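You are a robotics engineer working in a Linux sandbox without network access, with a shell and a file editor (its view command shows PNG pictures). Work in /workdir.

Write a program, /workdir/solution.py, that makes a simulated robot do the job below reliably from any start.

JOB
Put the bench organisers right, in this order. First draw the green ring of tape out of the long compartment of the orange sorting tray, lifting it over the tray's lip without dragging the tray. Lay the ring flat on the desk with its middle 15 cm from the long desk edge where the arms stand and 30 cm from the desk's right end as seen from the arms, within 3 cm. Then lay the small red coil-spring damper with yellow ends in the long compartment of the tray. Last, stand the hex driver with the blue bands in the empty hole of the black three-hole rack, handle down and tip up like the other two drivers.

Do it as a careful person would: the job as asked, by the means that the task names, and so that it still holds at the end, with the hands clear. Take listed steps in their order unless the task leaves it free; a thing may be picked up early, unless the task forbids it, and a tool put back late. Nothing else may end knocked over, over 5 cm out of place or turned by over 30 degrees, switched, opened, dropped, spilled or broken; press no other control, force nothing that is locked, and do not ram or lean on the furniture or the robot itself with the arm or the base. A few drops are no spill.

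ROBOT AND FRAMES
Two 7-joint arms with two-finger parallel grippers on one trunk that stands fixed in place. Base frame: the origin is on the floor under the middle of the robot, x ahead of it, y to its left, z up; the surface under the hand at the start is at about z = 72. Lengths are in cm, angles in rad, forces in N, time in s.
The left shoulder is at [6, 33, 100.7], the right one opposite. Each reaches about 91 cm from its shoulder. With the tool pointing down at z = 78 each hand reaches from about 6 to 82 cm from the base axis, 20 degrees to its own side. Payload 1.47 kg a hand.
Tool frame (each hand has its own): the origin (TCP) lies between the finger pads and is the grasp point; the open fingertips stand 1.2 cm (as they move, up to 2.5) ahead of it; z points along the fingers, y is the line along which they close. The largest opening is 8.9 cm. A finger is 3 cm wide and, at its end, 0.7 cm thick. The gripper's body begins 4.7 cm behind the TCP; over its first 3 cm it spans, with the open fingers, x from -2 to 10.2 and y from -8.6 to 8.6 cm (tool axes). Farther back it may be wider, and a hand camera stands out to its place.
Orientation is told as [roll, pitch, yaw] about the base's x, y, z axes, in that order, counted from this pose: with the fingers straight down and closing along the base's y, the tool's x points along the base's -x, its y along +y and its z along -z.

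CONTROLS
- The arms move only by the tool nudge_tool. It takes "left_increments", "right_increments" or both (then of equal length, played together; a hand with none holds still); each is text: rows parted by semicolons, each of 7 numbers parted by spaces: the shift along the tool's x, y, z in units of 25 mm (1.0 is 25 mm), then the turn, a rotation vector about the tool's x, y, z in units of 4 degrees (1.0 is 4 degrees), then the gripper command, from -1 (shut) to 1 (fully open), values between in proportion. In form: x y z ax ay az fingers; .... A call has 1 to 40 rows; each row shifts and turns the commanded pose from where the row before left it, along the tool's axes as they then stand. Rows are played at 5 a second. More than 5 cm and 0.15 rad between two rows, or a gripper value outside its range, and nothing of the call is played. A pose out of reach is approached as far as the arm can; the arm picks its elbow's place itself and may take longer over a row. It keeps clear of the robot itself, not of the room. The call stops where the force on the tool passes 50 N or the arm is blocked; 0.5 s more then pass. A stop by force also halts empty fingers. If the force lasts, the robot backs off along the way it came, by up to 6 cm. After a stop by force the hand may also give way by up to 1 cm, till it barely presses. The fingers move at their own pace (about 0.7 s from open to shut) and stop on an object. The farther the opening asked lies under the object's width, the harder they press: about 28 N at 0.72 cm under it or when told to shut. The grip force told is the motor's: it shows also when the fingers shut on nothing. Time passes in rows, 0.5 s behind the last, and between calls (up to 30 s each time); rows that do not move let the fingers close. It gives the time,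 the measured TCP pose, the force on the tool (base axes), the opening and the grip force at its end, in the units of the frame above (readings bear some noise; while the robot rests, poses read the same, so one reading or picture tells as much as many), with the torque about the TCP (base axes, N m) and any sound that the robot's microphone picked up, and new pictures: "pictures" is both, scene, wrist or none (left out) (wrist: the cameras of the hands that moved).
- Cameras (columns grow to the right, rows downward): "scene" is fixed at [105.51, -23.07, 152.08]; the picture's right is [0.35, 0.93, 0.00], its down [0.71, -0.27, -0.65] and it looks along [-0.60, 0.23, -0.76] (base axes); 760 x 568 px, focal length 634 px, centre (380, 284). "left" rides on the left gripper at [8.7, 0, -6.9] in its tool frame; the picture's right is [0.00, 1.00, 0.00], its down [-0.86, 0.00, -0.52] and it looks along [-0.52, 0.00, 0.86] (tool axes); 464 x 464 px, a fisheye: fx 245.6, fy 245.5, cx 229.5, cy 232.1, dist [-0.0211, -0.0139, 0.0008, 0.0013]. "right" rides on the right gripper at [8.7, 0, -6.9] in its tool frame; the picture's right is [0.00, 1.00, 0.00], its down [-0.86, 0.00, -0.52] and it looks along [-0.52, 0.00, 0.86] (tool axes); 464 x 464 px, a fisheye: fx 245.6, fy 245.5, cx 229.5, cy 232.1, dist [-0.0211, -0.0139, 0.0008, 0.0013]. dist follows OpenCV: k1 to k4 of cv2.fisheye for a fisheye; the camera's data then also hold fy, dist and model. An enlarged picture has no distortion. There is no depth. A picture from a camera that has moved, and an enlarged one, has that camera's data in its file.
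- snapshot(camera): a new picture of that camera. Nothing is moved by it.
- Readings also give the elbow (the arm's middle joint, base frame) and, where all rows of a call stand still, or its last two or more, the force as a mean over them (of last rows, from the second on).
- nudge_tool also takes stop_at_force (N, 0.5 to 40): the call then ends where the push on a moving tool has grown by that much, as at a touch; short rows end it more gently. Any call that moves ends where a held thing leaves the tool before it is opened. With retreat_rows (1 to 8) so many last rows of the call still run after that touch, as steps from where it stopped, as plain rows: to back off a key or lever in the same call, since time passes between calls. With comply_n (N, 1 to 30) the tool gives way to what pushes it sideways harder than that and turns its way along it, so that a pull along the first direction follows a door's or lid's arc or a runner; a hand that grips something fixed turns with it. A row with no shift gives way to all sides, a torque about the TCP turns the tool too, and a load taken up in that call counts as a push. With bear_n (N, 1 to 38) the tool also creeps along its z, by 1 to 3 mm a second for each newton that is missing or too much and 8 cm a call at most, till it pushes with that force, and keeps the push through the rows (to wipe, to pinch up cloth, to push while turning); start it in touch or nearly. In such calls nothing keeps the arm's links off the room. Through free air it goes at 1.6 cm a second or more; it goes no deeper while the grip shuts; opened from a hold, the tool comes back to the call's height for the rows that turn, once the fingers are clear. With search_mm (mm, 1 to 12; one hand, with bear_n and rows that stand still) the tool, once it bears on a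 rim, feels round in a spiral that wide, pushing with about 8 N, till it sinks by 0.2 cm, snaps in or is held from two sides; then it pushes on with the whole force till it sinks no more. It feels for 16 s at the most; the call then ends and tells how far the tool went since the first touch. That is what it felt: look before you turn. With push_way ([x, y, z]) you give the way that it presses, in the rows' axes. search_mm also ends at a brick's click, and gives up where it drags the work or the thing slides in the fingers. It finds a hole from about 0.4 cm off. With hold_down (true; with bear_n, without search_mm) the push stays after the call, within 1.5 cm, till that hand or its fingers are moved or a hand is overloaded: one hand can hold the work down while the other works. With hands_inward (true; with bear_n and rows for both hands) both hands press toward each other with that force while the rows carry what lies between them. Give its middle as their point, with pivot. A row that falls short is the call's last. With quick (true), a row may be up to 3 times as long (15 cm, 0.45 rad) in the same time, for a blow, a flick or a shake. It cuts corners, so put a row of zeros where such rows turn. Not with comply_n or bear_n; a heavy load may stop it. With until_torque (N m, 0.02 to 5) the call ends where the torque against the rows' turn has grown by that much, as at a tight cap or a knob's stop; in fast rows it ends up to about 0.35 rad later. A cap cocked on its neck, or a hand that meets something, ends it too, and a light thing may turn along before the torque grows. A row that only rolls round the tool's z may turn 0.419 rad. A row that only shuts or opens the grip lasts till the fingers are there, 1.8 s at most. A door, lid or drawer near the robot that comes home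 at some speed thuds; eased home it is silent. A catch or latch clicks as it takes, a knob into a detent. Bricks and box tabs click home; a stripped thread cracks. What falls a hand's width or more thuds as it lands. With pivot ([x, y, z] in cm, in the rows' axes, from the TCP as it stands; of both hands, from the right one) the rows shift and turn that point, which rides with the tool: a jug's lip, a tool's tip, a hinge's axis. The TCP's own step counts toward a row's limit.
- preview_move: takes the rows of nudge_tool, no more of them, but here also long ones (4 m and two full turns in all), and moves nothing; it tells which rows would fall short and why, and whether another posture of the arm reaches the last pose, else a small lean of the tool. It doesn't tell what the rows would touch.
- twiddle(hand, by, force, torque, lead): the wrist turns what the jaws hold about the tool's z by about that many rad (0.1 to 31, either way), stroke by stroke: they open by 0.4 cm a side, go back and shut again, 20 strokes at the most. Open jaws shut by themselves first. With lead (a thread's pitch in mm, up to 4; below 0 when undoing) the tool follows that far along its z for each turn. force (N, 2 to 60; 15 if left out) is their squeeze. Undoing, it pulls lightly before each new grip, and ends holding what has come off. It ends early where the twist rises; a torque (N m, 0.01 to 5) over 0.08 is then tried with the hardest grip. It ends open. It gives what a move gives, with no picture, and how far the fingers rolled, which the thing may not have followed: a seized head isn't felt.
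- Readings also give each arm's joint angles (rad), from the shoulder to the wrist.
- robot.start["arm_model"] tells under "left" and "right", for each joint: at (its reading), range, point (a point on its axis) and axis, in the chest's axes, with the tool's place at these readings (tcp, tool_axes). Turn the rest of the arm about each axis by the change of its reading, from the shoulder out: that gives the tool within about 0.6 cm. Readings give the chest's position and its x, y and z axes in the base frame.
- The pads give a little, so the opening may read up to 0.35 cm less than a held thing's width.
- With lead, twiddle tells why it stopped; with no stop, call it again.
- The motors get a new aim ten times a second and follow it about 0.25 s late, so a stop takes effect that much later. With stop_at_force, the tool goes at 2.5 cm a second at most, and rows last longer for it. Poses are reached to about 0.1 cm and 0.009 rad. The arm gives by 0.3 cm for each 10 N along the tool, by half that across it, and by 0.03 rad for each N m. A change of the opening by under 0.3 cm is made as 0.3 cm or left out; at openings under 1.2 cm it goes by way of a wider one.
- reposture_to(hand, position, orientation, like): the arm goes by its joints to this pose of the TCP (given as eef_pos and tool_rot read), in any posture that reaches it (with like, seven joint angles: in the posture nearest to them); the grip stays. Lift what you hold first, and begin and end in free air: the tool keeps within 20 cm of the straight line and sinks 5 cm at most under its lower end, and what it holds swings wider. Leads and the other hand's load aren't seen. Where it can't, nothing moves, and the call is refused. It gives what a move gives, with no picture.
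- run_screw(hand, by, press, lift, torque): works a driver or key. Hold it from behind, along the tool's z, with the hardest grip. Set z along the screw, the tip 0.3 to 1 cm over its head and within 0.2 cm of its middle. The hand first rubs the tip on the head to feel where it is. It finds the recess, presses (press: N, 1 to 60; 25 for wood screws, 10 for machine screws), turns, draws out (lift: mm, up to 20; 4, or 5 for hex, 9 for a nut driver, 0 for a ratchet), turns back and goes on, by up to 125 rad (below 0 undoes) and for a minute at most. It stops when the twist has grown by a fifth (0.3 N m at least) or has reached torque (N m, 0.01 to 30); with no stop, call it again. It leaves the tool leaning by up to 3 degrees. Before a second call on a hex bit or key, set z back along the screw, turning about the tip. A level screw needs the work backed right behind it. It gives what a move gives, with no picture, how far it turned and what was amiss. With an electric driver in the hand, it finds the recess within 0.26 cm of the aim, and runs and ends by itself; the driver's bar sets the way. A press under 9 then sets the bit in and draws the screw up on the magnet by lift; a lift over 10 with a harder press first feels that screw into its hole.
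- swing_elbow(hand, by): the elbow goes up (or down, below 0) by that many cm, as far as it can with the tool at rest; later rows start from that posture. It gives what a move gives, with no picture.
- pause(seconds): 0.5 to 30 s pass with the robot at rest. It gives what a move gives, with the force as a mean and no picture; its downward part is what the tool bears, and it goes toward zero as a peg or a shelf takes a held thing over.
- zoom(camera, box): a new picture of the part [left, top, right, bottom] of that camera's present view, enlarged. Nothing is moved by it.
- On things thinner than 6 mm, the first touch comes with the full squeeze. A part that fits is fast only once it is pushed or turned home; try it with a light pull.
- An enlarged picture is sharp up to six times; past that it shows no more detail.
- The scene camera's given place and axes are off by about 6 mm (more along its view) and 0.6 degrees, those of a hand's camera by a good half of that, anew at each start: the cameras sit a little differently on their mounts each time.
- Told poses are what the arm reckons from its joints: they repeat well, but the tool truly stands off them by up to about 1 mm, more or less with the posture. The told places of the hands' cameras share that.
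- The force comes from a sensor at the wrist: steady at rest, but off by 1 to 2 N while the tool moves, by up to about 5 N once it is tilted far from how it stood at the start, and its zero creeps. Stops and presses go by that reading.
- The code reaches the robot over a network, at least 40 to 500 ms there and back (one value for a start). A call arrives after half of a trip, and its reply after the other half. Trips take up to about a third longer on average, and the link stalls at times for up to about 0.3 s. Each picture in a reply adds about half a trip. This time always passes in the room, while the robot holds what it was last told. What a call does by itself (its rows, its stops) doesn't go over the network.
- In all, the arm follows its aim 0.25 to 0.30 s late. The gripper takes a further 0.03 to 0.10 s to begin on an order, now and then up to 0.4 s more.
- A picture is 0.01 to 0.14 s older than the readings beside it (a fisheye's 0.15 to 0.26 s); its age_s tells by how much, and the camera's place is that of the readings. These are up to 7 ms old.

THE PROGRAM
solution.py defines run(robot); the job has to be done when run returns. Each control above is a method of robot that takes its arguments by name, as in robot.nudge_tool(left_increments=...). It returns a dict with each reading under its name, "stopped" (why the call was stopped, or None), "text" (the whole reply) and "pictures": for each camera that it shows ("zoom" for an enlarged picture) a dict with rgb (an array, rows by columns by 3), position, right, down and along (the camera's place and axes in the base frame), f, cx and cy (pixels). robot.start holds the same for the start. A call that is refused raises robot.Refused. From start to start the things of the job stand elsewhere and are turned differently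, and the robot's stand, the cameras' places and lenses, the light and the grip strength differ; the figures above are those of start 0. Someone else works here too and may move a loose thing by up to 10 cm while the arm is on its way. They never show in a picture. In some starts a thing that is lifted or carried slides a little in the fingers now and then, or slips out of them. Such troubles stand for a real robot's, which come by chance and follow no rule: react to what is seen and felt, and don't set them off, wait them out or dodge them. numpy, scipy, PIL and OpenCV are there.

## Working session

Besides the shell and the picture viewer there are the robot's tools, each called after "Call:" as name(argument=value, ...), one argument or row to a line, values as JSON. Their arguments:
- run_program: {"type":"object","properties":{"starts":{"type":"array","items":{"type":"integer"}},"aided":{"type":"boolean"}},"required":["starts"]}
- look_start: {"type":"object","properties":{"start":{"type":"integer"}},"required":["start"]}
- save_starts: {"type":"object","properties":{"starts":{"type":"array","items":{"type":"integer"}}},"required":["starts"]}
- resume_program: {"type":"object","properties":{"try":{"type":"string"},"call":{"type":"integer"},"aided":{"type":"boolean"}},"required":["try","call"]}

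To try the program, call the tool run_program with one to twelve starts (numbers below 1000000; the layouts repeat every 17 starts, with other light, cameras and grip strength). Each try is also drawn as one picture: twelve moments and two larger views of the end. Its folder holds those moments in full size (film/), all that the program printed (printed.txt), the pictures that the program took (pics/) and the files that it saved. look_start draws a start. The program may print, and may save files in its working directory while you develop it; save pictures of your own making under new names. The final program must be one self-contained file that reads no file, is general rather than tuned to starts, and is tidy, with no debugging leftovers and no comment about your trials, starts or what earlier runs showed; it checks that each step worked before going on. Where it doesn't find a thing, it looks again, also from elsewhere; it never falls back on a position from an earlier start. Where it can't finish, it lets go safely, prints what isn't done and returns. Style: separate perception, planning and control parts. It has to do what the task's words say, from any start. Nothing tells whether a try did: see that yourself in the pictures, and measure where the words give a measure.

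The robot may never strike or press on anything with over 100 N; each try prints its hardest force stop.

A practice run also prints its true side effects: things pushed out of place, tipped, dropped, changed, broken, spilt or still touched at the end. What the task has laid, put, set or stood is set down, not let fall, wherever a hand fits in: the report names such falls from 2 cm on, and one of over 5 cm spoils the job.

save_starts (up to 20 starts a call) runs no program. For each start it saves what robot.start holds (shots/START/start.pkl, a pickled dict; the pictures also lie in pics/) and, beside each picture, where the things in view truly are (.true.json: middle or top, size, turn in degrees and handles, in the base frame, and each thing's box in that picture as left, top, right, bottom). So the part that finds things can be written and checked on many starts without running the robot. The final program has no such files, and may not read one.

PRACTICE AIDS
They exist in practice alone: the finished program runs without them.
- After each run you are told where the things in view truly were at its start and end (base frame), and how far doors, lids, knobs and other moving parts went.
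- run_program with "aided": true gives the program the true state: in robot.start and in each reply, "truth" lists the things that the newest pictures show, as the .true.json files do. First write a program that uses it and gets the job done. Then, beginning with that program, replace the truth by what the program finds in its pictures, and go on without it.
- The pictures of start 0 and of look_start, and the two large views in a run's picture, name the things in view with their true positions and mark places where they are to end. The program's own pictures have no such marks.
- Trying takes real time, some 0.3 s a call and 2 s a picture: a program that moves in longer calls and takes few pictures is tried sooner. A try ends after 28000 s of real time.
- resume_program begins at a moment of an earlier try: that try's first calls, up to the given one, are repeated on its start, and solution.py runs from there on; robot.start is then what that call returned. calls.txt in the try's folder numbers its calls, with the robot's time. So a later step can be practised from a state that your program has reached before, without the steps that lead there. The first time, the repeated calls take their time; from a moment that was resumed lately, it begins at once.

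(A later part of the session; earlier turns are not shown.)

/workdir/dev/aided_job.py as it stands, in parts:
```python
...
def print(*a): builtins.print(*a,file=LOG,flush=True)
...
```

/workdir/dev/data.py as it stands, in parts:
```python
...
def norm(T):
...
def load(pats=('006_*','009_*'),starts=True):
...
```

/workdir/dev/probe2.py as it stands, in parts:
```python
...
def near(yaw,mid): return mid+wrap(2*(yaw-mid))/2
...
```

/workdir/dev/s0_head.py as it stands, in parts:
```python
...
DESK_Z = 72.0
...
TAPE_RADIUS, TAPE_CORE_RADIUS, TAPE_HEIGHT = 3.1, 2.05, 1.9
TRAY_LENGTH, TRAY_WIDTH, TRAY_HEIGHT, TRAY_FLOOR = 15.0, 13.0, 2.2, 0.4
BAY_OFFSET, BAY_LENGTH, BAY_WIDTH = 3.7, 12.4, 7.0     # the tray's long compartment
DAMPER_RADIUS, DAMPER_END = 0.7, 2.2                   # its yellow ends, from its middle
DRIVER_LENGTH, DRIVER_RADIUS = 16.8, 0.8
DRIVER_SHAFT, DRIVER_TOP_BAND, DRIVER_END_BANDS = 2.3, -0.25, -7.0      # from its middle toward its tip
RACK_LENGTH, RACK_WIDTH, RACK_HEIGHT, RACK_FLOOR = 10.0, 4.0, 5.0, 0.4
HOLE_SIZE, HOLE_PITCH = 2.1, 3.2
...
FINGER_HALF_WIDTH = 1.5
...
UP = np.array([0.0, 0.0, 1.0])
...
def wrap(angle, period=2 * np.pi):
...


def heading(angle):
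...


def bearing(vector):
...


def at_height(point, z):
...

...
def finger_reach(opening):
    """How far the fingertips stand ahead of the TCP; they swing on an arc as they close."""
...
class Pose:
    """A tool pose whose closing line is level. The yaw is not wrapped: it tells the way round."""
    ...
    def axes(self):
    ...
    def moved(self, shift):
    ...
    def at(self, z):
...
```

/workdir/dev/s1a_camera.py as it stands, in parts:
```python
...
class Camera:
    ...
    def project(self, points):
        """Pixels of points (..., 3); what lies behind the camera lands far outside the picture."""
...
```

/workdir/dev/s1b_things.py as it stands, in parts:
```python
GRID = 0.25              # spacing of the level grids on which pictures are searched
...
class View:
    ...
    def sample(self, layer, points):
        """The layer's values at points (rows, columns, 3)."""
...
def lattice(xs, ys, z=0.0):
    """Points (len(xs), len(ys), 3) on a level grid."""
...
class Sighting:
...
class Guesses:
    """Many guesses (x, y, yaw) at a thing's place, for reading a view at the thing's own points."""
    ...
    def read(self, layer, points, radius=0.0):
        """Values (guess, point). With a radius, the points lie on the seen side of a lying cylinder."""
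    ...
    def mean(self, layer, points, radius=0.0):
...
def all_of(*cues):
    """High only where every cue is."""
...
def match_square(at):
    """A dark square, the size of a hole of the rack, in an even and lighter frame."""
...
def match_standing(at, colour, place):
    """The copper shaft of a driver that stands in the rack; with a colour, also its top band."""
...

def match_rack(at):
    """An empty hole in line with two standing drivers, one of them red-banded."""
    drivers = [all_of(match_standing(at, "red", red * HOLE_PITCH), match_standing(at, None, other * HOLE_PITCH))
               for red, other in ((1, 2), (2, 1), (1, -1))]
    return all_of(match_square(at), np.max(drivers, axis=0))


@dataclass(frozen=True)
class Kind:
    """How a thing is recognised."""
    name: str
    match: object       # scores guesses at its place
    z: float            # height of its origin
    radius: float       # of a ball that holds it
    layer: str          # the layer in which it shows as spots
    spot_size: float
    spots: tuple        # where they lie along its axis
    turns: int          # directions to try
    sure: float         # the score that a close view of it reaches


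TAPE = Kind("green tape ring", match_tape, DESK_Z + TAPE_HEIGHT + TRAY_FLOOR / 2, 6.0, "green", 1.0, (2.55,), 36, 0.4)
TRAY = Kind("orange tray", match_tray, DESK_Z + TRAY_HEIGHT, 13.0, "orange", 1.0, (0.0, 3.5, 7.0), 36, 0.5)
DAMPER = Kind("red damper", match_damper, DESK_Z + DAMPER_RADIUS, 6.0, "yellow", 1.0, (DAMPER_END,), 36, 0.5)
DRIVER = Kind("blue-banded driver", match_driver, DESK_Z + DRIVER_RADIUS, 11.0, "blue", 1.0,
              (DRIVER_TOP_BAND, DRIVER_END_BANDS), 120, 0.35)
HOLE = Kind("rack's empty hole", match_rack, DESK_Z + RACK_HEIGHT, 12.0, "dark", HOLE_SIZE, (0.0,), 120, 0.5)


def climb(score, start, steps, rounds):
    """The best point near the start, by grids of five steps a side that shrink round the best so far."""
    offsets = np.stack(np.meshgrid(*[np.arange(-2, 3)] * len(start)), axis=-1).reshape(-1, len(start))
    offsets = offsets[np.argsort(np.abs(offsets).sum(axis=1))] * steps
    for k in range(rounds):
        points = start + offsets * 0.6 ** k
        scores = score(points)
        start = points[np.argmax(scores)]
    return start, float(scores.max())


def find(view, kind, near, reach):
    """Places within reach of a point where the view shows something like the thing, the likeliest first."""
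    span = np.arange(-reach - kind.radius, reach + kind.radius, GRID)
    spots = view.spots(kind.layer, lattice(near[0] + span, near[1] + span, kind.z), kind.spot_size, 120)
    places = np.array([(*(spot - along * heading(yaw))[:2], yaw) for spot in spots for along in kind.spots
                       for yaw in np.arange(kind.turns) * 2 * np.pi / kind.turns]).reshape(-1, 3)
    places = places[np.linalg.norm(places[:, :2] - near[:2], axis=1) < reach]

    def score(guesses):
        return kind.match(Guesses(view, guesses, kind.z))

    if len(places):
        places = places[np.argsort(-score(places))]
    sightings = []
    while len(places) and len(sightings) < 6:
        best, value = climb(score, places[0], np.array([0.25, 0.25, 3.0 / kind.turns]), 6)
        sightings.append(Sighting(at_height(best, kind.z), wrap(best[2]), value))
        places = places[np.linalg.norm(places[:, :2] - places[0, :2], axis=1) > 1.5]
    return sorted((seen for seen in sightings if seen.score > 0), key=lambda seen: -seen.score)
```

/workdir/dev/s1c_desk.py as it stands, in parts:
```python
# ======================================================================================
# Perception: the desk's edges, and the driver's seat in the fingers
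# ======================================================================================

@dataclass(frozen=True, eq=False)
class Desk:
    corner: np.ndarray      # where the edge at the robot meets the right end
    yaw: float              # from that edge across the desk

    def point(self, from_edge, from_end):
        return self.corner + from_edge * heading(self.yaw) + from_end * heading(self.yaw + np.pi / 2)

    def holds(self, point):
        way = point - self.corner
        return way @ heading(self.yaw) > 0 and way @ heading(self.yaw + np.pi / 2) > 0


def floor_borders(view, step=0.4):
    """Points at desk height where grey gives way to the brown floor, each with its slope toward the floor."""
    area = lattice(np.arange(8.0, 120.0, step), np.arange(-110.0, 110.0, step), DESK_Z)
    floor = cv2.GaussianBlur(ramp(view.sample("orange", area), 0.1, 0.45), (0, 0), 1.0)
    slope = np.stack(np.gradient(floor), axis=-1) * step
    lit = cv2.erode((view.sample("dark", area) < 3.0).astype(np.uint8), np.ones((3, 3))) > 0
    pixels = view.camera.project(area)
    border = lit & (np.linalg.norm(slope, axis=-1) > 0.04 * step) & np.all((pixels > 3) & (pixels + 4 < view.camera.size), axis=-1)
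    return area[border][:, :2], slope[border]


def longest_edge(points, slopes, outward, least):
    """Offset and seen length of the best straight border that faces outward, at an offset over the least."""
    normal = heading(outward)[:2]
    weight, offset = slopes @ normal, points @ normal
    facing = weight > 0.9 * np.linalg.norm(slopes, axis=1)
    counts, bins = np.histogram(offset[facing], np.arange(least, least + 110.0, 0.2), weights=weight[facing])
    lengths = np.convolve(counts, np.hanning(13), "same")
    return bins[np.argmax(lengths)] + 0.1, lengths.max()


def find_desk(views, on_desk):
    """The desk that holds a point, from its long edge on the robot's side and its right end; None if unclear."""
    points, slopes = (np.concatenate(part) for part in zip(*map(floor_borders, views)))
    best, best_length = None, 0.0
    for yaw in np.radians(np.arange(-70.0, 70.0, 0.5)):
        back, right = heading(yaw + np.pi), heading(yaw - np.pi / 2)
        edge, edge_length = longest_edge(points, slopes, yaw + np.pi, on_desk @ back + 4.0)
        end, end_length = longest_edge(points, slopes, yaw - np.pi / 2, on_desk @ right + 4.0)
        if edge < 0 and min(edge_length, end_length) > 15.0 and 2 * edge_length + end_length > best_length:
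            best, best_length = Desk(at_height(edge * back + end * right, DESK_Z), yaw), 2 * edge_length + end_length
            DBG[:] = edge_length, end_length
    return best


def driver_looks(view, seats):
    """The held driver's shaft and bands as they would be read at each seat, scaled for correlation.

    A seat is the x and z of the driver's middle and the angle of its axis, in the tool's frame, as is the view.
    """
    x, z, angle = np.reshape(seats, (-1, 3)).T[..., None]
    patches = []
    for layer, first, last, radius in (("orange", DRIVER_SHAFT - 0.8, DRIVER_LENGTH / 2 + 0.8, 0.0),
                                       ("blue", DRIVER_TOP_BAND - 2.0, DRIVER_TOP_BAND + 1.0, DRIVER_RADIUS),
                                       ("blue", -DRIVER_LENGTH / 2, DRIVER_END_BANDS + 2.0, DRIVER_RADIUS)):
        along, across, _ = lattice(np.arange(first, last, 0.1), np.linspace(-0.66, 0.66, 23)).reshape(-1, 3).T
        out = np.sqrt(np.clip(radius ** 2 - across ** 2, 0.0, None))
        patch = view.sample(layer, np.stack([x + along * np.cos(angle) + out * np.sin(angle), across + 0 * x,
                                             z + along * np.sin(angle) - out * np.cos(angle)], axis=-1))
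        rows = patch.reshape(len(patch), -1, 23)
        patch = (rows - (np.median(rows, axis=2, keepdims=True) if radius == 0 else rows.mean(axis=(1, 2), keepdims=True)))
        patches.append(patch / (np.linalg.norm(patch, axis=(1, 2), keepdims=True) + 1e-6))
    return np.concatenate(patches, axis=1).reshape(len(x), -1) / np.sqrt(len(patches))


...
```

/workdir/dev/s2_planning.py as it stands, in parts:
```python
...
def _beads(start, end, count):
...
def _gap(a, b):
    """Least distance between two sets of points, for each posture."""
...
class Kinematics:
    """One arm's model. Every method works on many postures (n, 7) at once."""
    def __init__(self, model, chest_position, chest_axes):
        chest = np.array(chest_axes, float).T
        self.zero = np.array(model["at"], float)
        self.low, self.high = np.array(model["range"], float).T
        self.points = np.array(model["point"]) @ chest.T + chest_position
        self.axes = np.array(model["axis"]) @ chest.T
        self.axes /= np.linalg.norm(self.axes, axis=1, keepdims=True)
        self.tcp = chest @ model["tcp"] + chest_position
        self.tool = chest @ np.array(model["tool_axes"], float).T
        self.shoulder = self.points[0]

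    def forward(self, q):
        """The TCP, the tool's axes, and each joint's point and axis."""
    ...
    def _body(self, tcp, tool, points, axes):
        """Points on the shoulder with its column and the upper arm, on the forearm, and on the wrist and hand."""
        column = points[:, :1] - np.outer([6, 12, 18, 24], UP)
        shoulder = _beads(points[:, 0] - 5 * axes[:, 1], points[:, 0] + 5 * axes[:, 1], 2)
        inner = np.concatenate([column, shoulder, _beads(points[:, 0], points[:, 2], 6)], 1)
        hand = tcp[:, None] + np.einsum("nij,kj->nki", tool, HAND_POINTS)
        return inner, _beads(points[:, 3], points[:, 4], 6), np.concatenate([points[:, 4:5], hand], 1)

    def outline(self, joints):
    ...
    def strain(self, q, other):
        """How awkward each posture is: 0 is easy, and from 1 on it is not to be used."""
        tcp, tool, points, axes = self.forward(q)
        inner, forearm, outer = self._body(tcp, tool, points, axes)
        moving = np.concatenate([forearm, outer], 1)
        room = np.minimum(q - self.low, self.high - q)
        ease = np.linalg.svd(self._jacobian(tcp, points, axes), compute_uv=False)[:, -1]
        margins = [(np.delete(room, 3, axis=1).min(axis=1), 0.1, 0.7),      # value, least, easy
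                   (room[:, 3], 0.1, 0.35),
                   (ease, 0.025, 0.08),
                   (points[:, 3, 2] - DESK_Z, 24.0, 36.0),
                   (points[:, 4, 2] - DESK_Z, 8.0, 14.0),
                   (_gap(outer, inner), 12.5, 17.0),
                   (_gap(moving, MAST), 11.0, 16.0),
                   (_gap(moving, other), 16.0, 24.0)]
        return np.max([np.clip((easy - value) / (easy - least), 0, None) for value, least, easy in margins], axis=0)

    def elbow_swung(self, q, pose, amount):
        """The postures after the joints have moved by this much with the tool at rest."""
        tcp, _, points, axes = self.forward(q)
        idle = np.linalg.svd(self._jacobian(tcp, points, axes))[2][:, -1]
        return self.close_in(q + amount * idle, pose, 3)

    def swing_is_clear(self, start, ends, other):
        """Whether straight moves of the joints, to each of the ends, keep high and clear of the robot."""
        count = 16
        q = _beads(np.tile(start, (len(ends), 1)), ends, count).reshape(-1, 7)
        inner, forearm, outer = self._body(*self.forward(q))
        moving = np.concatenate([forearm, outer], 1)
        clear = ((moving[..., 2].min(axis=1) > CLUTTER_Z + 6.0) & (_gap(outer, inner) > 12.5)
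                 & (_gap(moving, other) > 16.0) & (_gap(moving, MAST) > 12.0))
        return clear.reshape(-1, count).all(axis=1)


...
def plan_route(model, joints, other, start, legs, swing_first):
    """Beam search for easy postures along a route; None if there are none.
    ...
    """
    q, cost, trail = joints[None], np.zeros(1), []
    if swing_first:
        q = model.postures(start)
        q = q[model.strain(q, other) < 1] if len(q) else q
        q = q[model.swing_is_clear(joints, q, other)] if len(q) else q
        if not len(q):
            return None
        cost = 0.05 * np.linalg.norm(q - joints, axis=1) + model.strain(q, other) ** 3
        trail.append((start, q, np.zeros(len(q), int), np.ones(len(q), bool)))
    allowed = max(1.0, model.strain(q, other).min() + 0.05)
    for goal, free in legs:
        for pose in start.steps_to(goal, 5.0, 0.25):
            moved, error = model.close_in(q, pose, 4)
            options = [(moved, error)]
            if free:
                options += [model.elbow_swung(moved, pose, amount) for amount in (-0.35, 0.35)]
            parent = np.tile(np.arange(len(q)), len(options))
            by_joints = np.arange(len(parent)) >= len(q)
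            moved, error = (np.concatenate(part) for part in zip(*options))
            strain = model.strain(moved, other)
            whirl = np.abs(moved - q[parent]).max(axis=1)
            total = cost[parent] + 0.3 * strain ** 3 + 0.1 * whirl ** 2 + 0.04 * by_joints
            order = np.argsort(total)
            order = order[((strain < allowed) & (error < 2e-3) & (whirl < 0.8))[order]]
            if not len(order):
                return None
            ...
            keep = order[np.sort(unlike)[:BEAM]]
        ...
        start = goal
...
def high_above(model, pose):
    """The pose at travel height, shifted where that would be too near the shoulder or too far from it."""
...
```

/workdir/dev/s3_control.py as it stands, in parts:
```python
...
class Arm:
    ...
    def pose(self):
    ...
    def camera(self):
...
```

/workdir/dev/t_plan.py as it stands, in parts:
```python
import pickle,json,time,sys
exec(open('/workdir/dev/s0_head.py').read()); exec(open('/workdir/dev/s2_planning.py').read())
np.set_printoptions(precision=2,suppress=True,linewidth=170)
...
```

View /workdir/view/a.jpg

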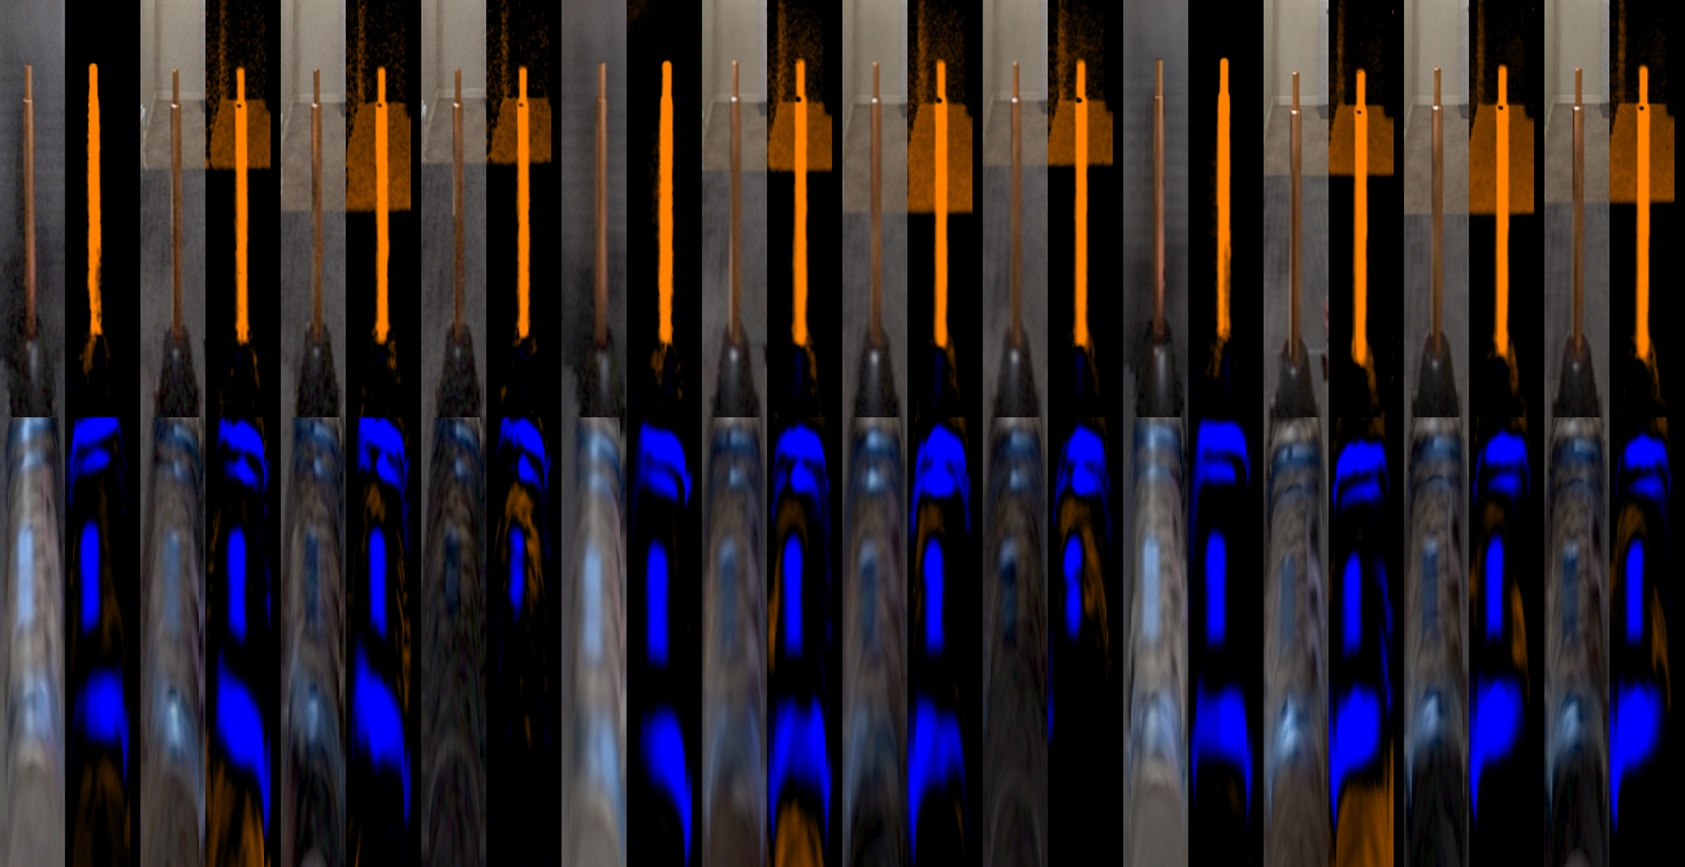

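```bash
cd /workdir && python3 - <<'E'
p='dev/s1c_desk.py'; s=open(p).read()
s=s.replace("            DBG[:] = edge_length, end_length\n","")
s=s.replace('''
    def holds(self, point):
        way = point - self.corner
        return way @ heading(self.yaw) > 0 and way @ heading(self.yaw + np.pi / 2) > 0
''','')
s=s.replace('''    pixels = view.camera.project(area)
    border = lit & (np.linalg.norm(slope, axis=-1) > 0.04 * step) & np.all((pixels > 3) & (pixels + 4 < view.camera.size), axis=-1)
''','''    pixels = view.camera.project(area)
    in_view = np.all((pixels > 3) & (pixels + 4 < view.camera.size), axis=-1)
    border = lit & in_view & (np.linalg.norm(slope, axis=-1) > 0.04 * step)
''')
s=s[:s.index('def driver_looks')]+'''def driver_profile(views, seats):
    """The colours along the held driver, as read at each seat and scaled for correlation.

    A seat is the x and z of the driver's middle and the angle of its axis, in the tool's frame.
    The views, one of the shaft and one of the handle, are in that frame too.
    """
    x, z, angle = np.reshape(seats, (-1, 3)).T[..., None]

    def stretch(view, layer, middle, half, across, radius):
        along, side, _ = lattice(middle + np.arange(-half, half, 0.05), across).reshape(-1, 3).T
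        out = np.sqrt(np.clip(radius ** 2 - side ** 2, 0.0, None))
        points = np.stack([x + along * np.cos(angle) + out * np.sin(angle), side + 0 * x,
                           z + along * np.sin(angle) - out * np.cos(angle)], axis=-1)
        return view.sample(layer, points).reshape(len(x), -1, len(across))

    shaft = [stretch(views[0], "orange", middle, half, np.linspace(-0.6, 0.6, 17), 0.0)
             for middle, half in ((DRIVER_LENGTH / 2, 0.7), (DRIVER_SHAFT, 1.0))]
    bands = [stretch(views[1], "blue", middle, half, np.linspace(-0.4, 0.4, 9), DRIVER_RADIUS)
             for middle, half in ((DRIVER_TOP_BAND - 0.3, 1.4), (DRIVER_END_BANDS, 1.5))]
    parts = [part.max(axis=2) - np.median(part, axis=2) for part in shaft] + [part.mean(axis=2) for part in bands]
    parts = [part - part.mean(axis=1, keepdims=True) for part in parts]
    return np.hstack([part / (np.linalg.norm(part, axis=1, keepdims=True) + 1e-3) for part in parts]) / 2


def follow_seat(profile, views, seat):
    """The seat near this one at which the views show the driver's known profile, and how well (1 at best)."""
    def score(seats):
        return driver_profile(views, seats) @ profile - 0.02 * (seats[:, 1] - seat[1]) ** 2

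    starts = seat + np.array([[x, z, turn] for x in np.arange(-2.1, 2.2, 0.3) for z in (-0.3, 0.0, 0.3)
                              for turn in np.arange(-0.3, 0.31, 0.03)])
    climbs = [climb(score, start, np.array([0.1, 0.1, 0.012]), 7) for start in starts[np.argsort(-score(starts))[:4]]]
    return max(climbs, key=lambda result: result[1])


'''
open(p,'w').write(s)

p='dev/s1b_things.py'; s=open(p).read()
a=s.index('def match_rack'); b=s.index('@dataclass(frozen=True)\nclass Kind')
s=s[:a]+'''def match_neighbours(at):
    """Two drivers, one of them red-banded, that stand in line with a hole."""
    return np.max([all_of(match_standing(at, "red", red * HOLE_PITCH), match_standing(at, None, other * HOLE_PITCH))
                   for red, other in ((1, 2), (2, 1), (1, -1))], axis=0)


def match_empty_hole(at):
    return all_of(match_square(at), match_neighbours(at))


def match_stood_driver(at):
    return match_standing(at, "blue", 0.0)


'''+s[b:]
a=s.index('    turns: int '); b=s.index('def climb')
s=s[:a]+'''    turns: int          # directions to try
    period: float       # the turn after which it looks the same
    sure: float         # the score that a close view of it reaches


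TAPE = Kind("green tape ring", match_tape, DESK_Z + TRAY_FLOOR / 2 + TAPE_HEIGHT, 6.0,
            "green", 1.0, (2.55,), 36, 1e-9, 0.35)
TRAY = Kind("orange tray", match_tray, DESK_Z + TRAY_HEIGHT, 13.0,
            "orange", 1.0, (0.0, 3.5, 7.0), 36, np.pi, 0.48)
DAMPER = Kind("red damper", match_damper, DESK_Z + DAMPER_RADIUS, 6.0,
              "yellow", 1.0, (DAMPER_END,), 36, np.pi, 0.45)
DRIVER = Kind("blue-banded driver", match_driver, DESK_Z + DRIVER_RADIUS, 12.0,
              "blue", 1.0, (DRIVER_TOP_BAND, DRIVER_END_BANDS), 120, 2 * np.pi, 0.38)
HOLE = Kind("rack's empty hole", match_empty_hole, DESK_Z + RACK_HEIGHT, 12.0,
            "dark", HOLE_SIZE, (0.0,), 120, 2 * np.pi, 0.55)


'''+s[b:]
a=s.index('def find(')
s=s[:a]+'''def fit(view, match, pos, yaw, turn):
    """The best match within about a centimetre of a place; turn is the first step in yaw."""
    best, score = climb(lambda places: match(Guesses(view, places, pos[2])),
                        np.array([pos[0], pos[1], yaw]), np.array([0.25, 0.25, turn]), 7)
    return Sighting(at_height(best, pos[2]), best[2], score)


def find(view, kind, near, reach):
    """Places within reach of a point where the view shows something like the thing, the likeliest first."""
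    span = np.arange(-reach - kind.radius, reach + kind.radius, GRID)
    spots = view.spots(kind.layer, lattice(near[0] + span, near[1] + span, kind.z), kind.spot_size, 120)
    places = np.array([(*(spot - along * heading(yaw))[:2], yaw) for spot in spots for along in kind.spots
                       for yaw in np.arange(kind.turns) * 2 * np.pi / kind.turns]).reshape(-1, 3)
    places = places[np.linalg.norm(places[:, :2] - near[:2], axis=1) < reach]
    if len(places):
        places = places[np.argsort(-kind.match(Guesses(view, places, kind.z)))]
    sightings = []
    while len(places) and len(sightings) < 6:
        sightings.append(fit(view, kind.match, at_height(places[0], kind.z), places[0, 2], 3.0 / kind.turns))
        places = places[np.linalg.norm(places[:, :2] - places[0, :2], axis=1) > 1.5]
    return sorted(sightings, key=lambda seen: -seen.score)


def recognise(view, kind, near, reach):
    """The thing, where the view surely shows it within reach of a point; else None."""
    return next((seen for seen in find(view, kind, near, reach) if seen.score >= kind.sure), None)


'''
open(p,'w').write(s)

p='dev/s2_planning.py'; s=open(p).read()
s=s.replace('''        shoulder = _beads(points[:, 0] - 5 * axes[:, 1], points[:, 0] + 5 * axes[:, 1], 2)''','''        shoulder = _beads(points[:, 0] - 4 * axes[:, 1], points[:, 0] + 7 * axes[:, 1], 2)''')
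s=s.replace('''        return inner, _beads(points[:, 3], points[:, 4], 6), np.concatenate([points[:, 4:5], hand], 1)''','''        wrist = _beads(points[:, 4], points[:, 4] - 6 * axes[:, 5], 2)
        return inner, _beads(points[:, 3], points[:, 4], 6), np.concatenate([wrist, hand], 1)''')
s=s.replace("(_gap(outer, inner), 12.5, 17.0)","(_gap(outer, inner), 13.5, 19.0)").replace("(_gap(outer, inner) > 12.5)","(_gap(outer, inner) > 13.0)")
s=s.replace('''        self.shoulder = self.points[0]
''','''        self.shoulder = self.points[0]
        self.shunned = []       # postures in which the arm got stuck
''')
s=s.replace('''    def elbow_swung''','''    def risk(self, q):
        """How many of the shunned postures each posture lies near."""
        return sum(np.abs(q - bad).max(axis=1) < 1.0 for bad in self.shunned)

    def elbow_swung''')
s=s.replace("0.04 * by_joints\n","0.04 * by_joints + model.risk(moved)\n")
s=s.replace("model.strain(q, other) ** 3\n","model.strain(q, other) ** 3 + model.risk(q)\n")
s=s.rstrip()+'''


# ======================================================================================
# Planning: grips and routes
# ======================================================================================

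CARRY_Z = 78.2           # of the TCP: what hangs in the fingers clears the tray's lip
CLEAR_Z = 84.0           # of the TCP: the hand is clear of what it worked on, and sees round it
DRIVER_GRIP_AT = -1.2    # from the driver's middle toward its tip


@dataclass(frozen=True)
class Grip:
    """Openings of the fingers for a thing: to come down over it, to squeeze it, as it is held, to let it go."""
    approach: float
    squeeze: float
    width: float
    release: float


GRIPS = {TAPE: Grip(8.0, 5.0, 2 * TAPE_RADIUS, 8.0),
         DAMPER: Grip(3.8, 0.0, 2 * DAMPER_RADIUS, 2.4),
         DRIVER: Grip(3.8, 0.0, 2 * DRIVER_RADIUS, 2.3)}


@dataclass(frozen=True, eq=False)
class Route:
    """A way to grasp a thing, and the legs that follow."""
    grasp: Pose
    onward: list
    penalty: float = 0.0

    @property
    def legs(self):
        return [(self.grasp.at(CLEAR_Z), True), (self.grasp, False), (self.grasp.at(CARRY_Z), False), *self.onward]


def re_aimed(pose, before, after):
    """The pose, carried along with a thing from one sighting to the next."""
    turn = after.yaw - before.yaw
    return Pose(after.pos + Rotation.from_rotvec(turn * UP).apply(pose.pos - before.pos), pose.yaw + turn, pose.pitch)


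def laying_legs(end):
    return [(end.at(CARRY_Z), True), (end, False), (end.at(CLEAR_Z), False)]


def bay_of(tray):
    """The middle of the floor of the tray's long compartment."""
    return at_height(tray.pos + BAY_OFFSET * heading(tray.yaw), DESK_Z + TRAY_FLOOR)


def in_bay(point, tray):
    way = point - bay_of(tray)
    return abs(way @ heading(tray.yaw)) < BAY_WIDTH / 2 and abs(way @ heading(tray.yaw + np.pi / 2)) < BAY_LENGTH / 2


def tape_routes(tape, tray, goal):
    """The fingers close along the compartment, or else along the tray's nearest side, where they have room."""
    away = bearing(tape.pos - tray.pos)
    yaw = tray.yaw if in_bay(tape.pos, tray) else away + wrap(tray.yaw - away, np.pi / 2)
    grasps = [Pose(at_height(tape.pos, DESK_Z + TRAY_FLOOR + 0.35 + finger_reach(GRIPS[TAPE].width)), yaw + flip)
              for flip in (0.0, np.pi)]
    return [Route(grasp, laying_legs(tape_end(grasp, goal))) for grasp in grasps]


def tape_end(grasp, goal):
    return replace(grasp, pos=at_height(goal, grasp.pos[2] - TRAY_FLOOR))


def damper_routes(damper, tray):
    z = DESK_Z + 0.15 + finger_reach(GRIPS[DAMPER].width)
    grasps = [Pose(at_height(damper.pos, z), damper.yaw + flip) for flip in (0.0, np.pi)]
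    return [Route(grasp, laying_legs(damper_end(grasp, tray))) for grasp in grasps]


def damper_end(grasp, tray):
    """The pose that lays the damper along the middle of the compartment."""
    return Pose(at_height(bay_of(tray), grasp.pos[2] + TRAY_FLOOR),
                grasp.yaw + wrap(tray.yaw + np.pi / 2 - grasp.yaw, np.pi))


def driver_seat(grasp, driver):
    """Where a driver that lies on the desk sits in the fingers."""
    middle = grasp.axes.T @ (driver.pos - grasp.pos)
    return np.array([middle[0], middle[2], grasp.pitch])


def driver_end(seat, hole, yaw):
    """The pose that holds the driver upright on the hole's floor."""
    upright = Pose(at_height(hole.pos, DESK_Z + RACK_FLOOR + DRIVER_LENGTH / 2), yaw, np.pi / 2 + seat[2])
    return upright.moved(-upright.axes @ [seat[0], 0.0, seat[1]])


def standing_legs(end):
    """To a pose in front of the rack, over the hole, down into it, and back out."""
    over = end.moved((RACK_HEIGHT + 1.2) * UP)
    return [(over.moved(9.0 * heading(end.yaw)), True), (over, True), (end, False),
            (end.moved(-7.0 * end.axes[:, 2]), False)]


def driver_routes(driver, hole, shoulder):
    """The hand leans toward the tip as it grasps, so that it stays clear of the desk once the driver is upright.

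    It comes to the rack from the side that faces the shoulder, and may turn either way round to get there.
    """
    facing = bearing(shoulder - hole.pos)
    facing += wrap(hole.yaw + np.pi / 2 - facing, np.pi)
    routes = []
    for lean, penalty in ((0.26, 0.0), (0.16, 0.8)):
        grasp = Pose(driver.pos + DRIVER_GRIP_AT * heading(driver.yaw), driver.yaw + np.pi, -lean)
        z = DESK_Z + finger_reach(GRIPS[DRIVER].approach) * np.cos(lean) + FINGER_HALF_WIDTH * np.sin(lean)
        grasp = grasp.moved(-grasp.axes[:, 2] * (z - driver.pos[2]) / np.cos(lean))
        turn = wrap(facing - grasp.yaw)
        for yaw in (grasp.yaw + turn, grasp.yaw + turn - np.copysign(2 * np.pi, turn)):
            routes.append(Route(grasp, standing_legs(driver_end(driver_seat(grasp, driver), hole, yaw)), penalty))
    return routes


'''
open(p,'w').write(s)
E
cat > dev/t_plan4.py <<'E'
import sys,time; sys.path.insert(0,'/workdir/dev')
from data import *
exec(''.join(open(f'/workdir/dev/{n}.py').read() for n in ['s0_head','s1a_camera','s1b_things','s1c_desk','s2_planning']))
s=pickle.load(open('/workdir/shots/0/start.pkl','rb'))
M={h:Kinematics(s['arm_model'][h],np.array(s['chest position']),s['chest axes']) for h in ['left','right']}
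far=np.array([[[0,500,0.]]]); Q={}
for h,sg in (('left',1),('right',-1)):
    Q[h]=plan_route(M[h],np.array(s[h+'_joint angles']),far,Pose(np.array([32,55*sg,104.]),.8*sg),[],True).steps[0][1]
def cost(h,r):
    o='left' if h=='right' else 'right'
    p=plan_route(M[h],Q[h],M[o].outline(Q[o]),high_above(M[h],r.grasp),r.legs,True); return '  - ' if p is None else '%4.1f'%p.cost
seen=set()
def S(T,k,z,dy): return Sighting(at_height(T[k][0],z),T[k][1]+dy,1)
if __name__=='__main__':
  for d in load(pats=()):
    if d['cam']!='scene': continue
    T=d['truth']; y=T['desk'][1]+np.pi/2; tray=Sighting(at_height(T['bay'][0]-3.7*heading(y),74.2),y,1)
    goal=T['desk'][0]+heading(y)-48*heading(y+np.pi/2); dr=S(T,'driver',72.8,-np.pi/2); hole=S(T,'hole',77,0)
    print(d['run'],'tape',*[cost(h,r) for h in M for r in tape_routes(S(T,'tape',74,0),tray,goal)],'| damper',np.round(T['damper'][0][:2]),*[cost(h,r) for h in M for r in damper_routes(S(T,'damper',72.7,0),tray)],'| driver',dr.pos[:2],*[cost('right',r) for r in driver_routes(dr,hole,M['right'].shoulder)],flush=True)
E
time python3 dev/t_plan4.py
```

```text
s0 tape  0.1  0.2  0.2  0.2 | damper [50. 36.]  0.2  0.1   -    -  | driver [ 35.4 -27. ]  0.7  2.9  1.2  2.6
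s1 tape  0.2  0.2  0.1  0.2 | damper [25.  8.]  0.3  0.2  0.1  0.3 | driver [ 35.4 -22. ]  1.2  1.6   -   1.9
s2 tape  0.2  0.2  0.1  0.2 | damper [37. 52.]  0.2  0.1   -    -  | driver [ 35.4 -22. ]  1.2  1.6   -   1.9
s3 tape  0.5  0.2  0.1  0.2 | damper [32. 28.]  0.3  0.5  0.2  0.8 | driver [ 35.4 -17. ]  0.9  1.2  1.9  1.7
s4 tape  0.2  0.2  0.1  0.2 | damper [41. 36.]  0.2  0.1   -    -  | driver [ 30.4 -22. ]  2.6   -    -   2.3
s5 tape  0.5  0.2  0.1  0.2 | damper [42. 28.]  0.1  0.2  0.6  0.5 | driver [ 35.4 -17. ]  0.9  1.2  1.9  1.7
s6 tape  0.2  0.2  0.1  0.2 | damper [40. 26.]  0.1  0.2   -   0.2 | driver [ 30.4 -22. ]  2.6   -    -   2.3
s7 tape  0.3  0.2  0.1  0.2 | damper [35. 29.]  0.1  0.3  0.3  0.3 | driver [ 30.4 -17. ]  1.5  1.2  1.7   - 
s8 tape  0.2  0.2  0.1  0.2 | damper [28. 30.]  0.6  0.8  1.2   -  | driver [ 30.4 -22. ]  2.6   -    -   2.3
s9 tape  0.2  0.2  0.1  0.2 | damper [30. 23.]  0.4  0.4  0.3   -  | driver [ 30.4 -22. ]  2.6   -    -   2.3
s10 tape  0.1  0.2  0.2  0.2 | damper [24. 32.]   -    -    -    -  | driver [ 30.4 -32. ]   -    -   1.9   - 
s11 tape  0.5  0.2  0.1  0.2 | damper [33. 44.]  0.3  0.2   -    -  | driver [ 35.4 -17. ]  0.9  1.2  1.9  1.7
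s12 tape  0.3  0.2  0.1  0.2 | damper [24. 41.]  1.3   -    -    -  | driver [ 30.4 -17. ]  1.5  1.2  1.7   - 
s13 tape  0.1  0.2  0.1  0.2 | damper [24. 22.]  1.1  0.8   -    -  | driver [ 30.4 -27. ]   -    -   2.1   - 
s14 tape  0.3  0.2   -    -  | damper [74. 43.]  0.3  0.1   -    -  | driver [41.3 -1.7]  0.4   -   0.5   - 
s15 tape  0.3  0.2  0.1  0.2 | damper [39. 30.]  0.2  0.4  0.3  0.2 | driver [ 30.4 -17. ]  1.5  1.2  1.7   - 
s16 tape  0.2  0.2  0.1  0.2 | damper [38. 52.]  0.2  0.3   -    -  | driver [ 30.4 -22. ]  2.6   -    -   2.3
real	1m2.357s
user	1m1.663s
sys	0m0.771s
```

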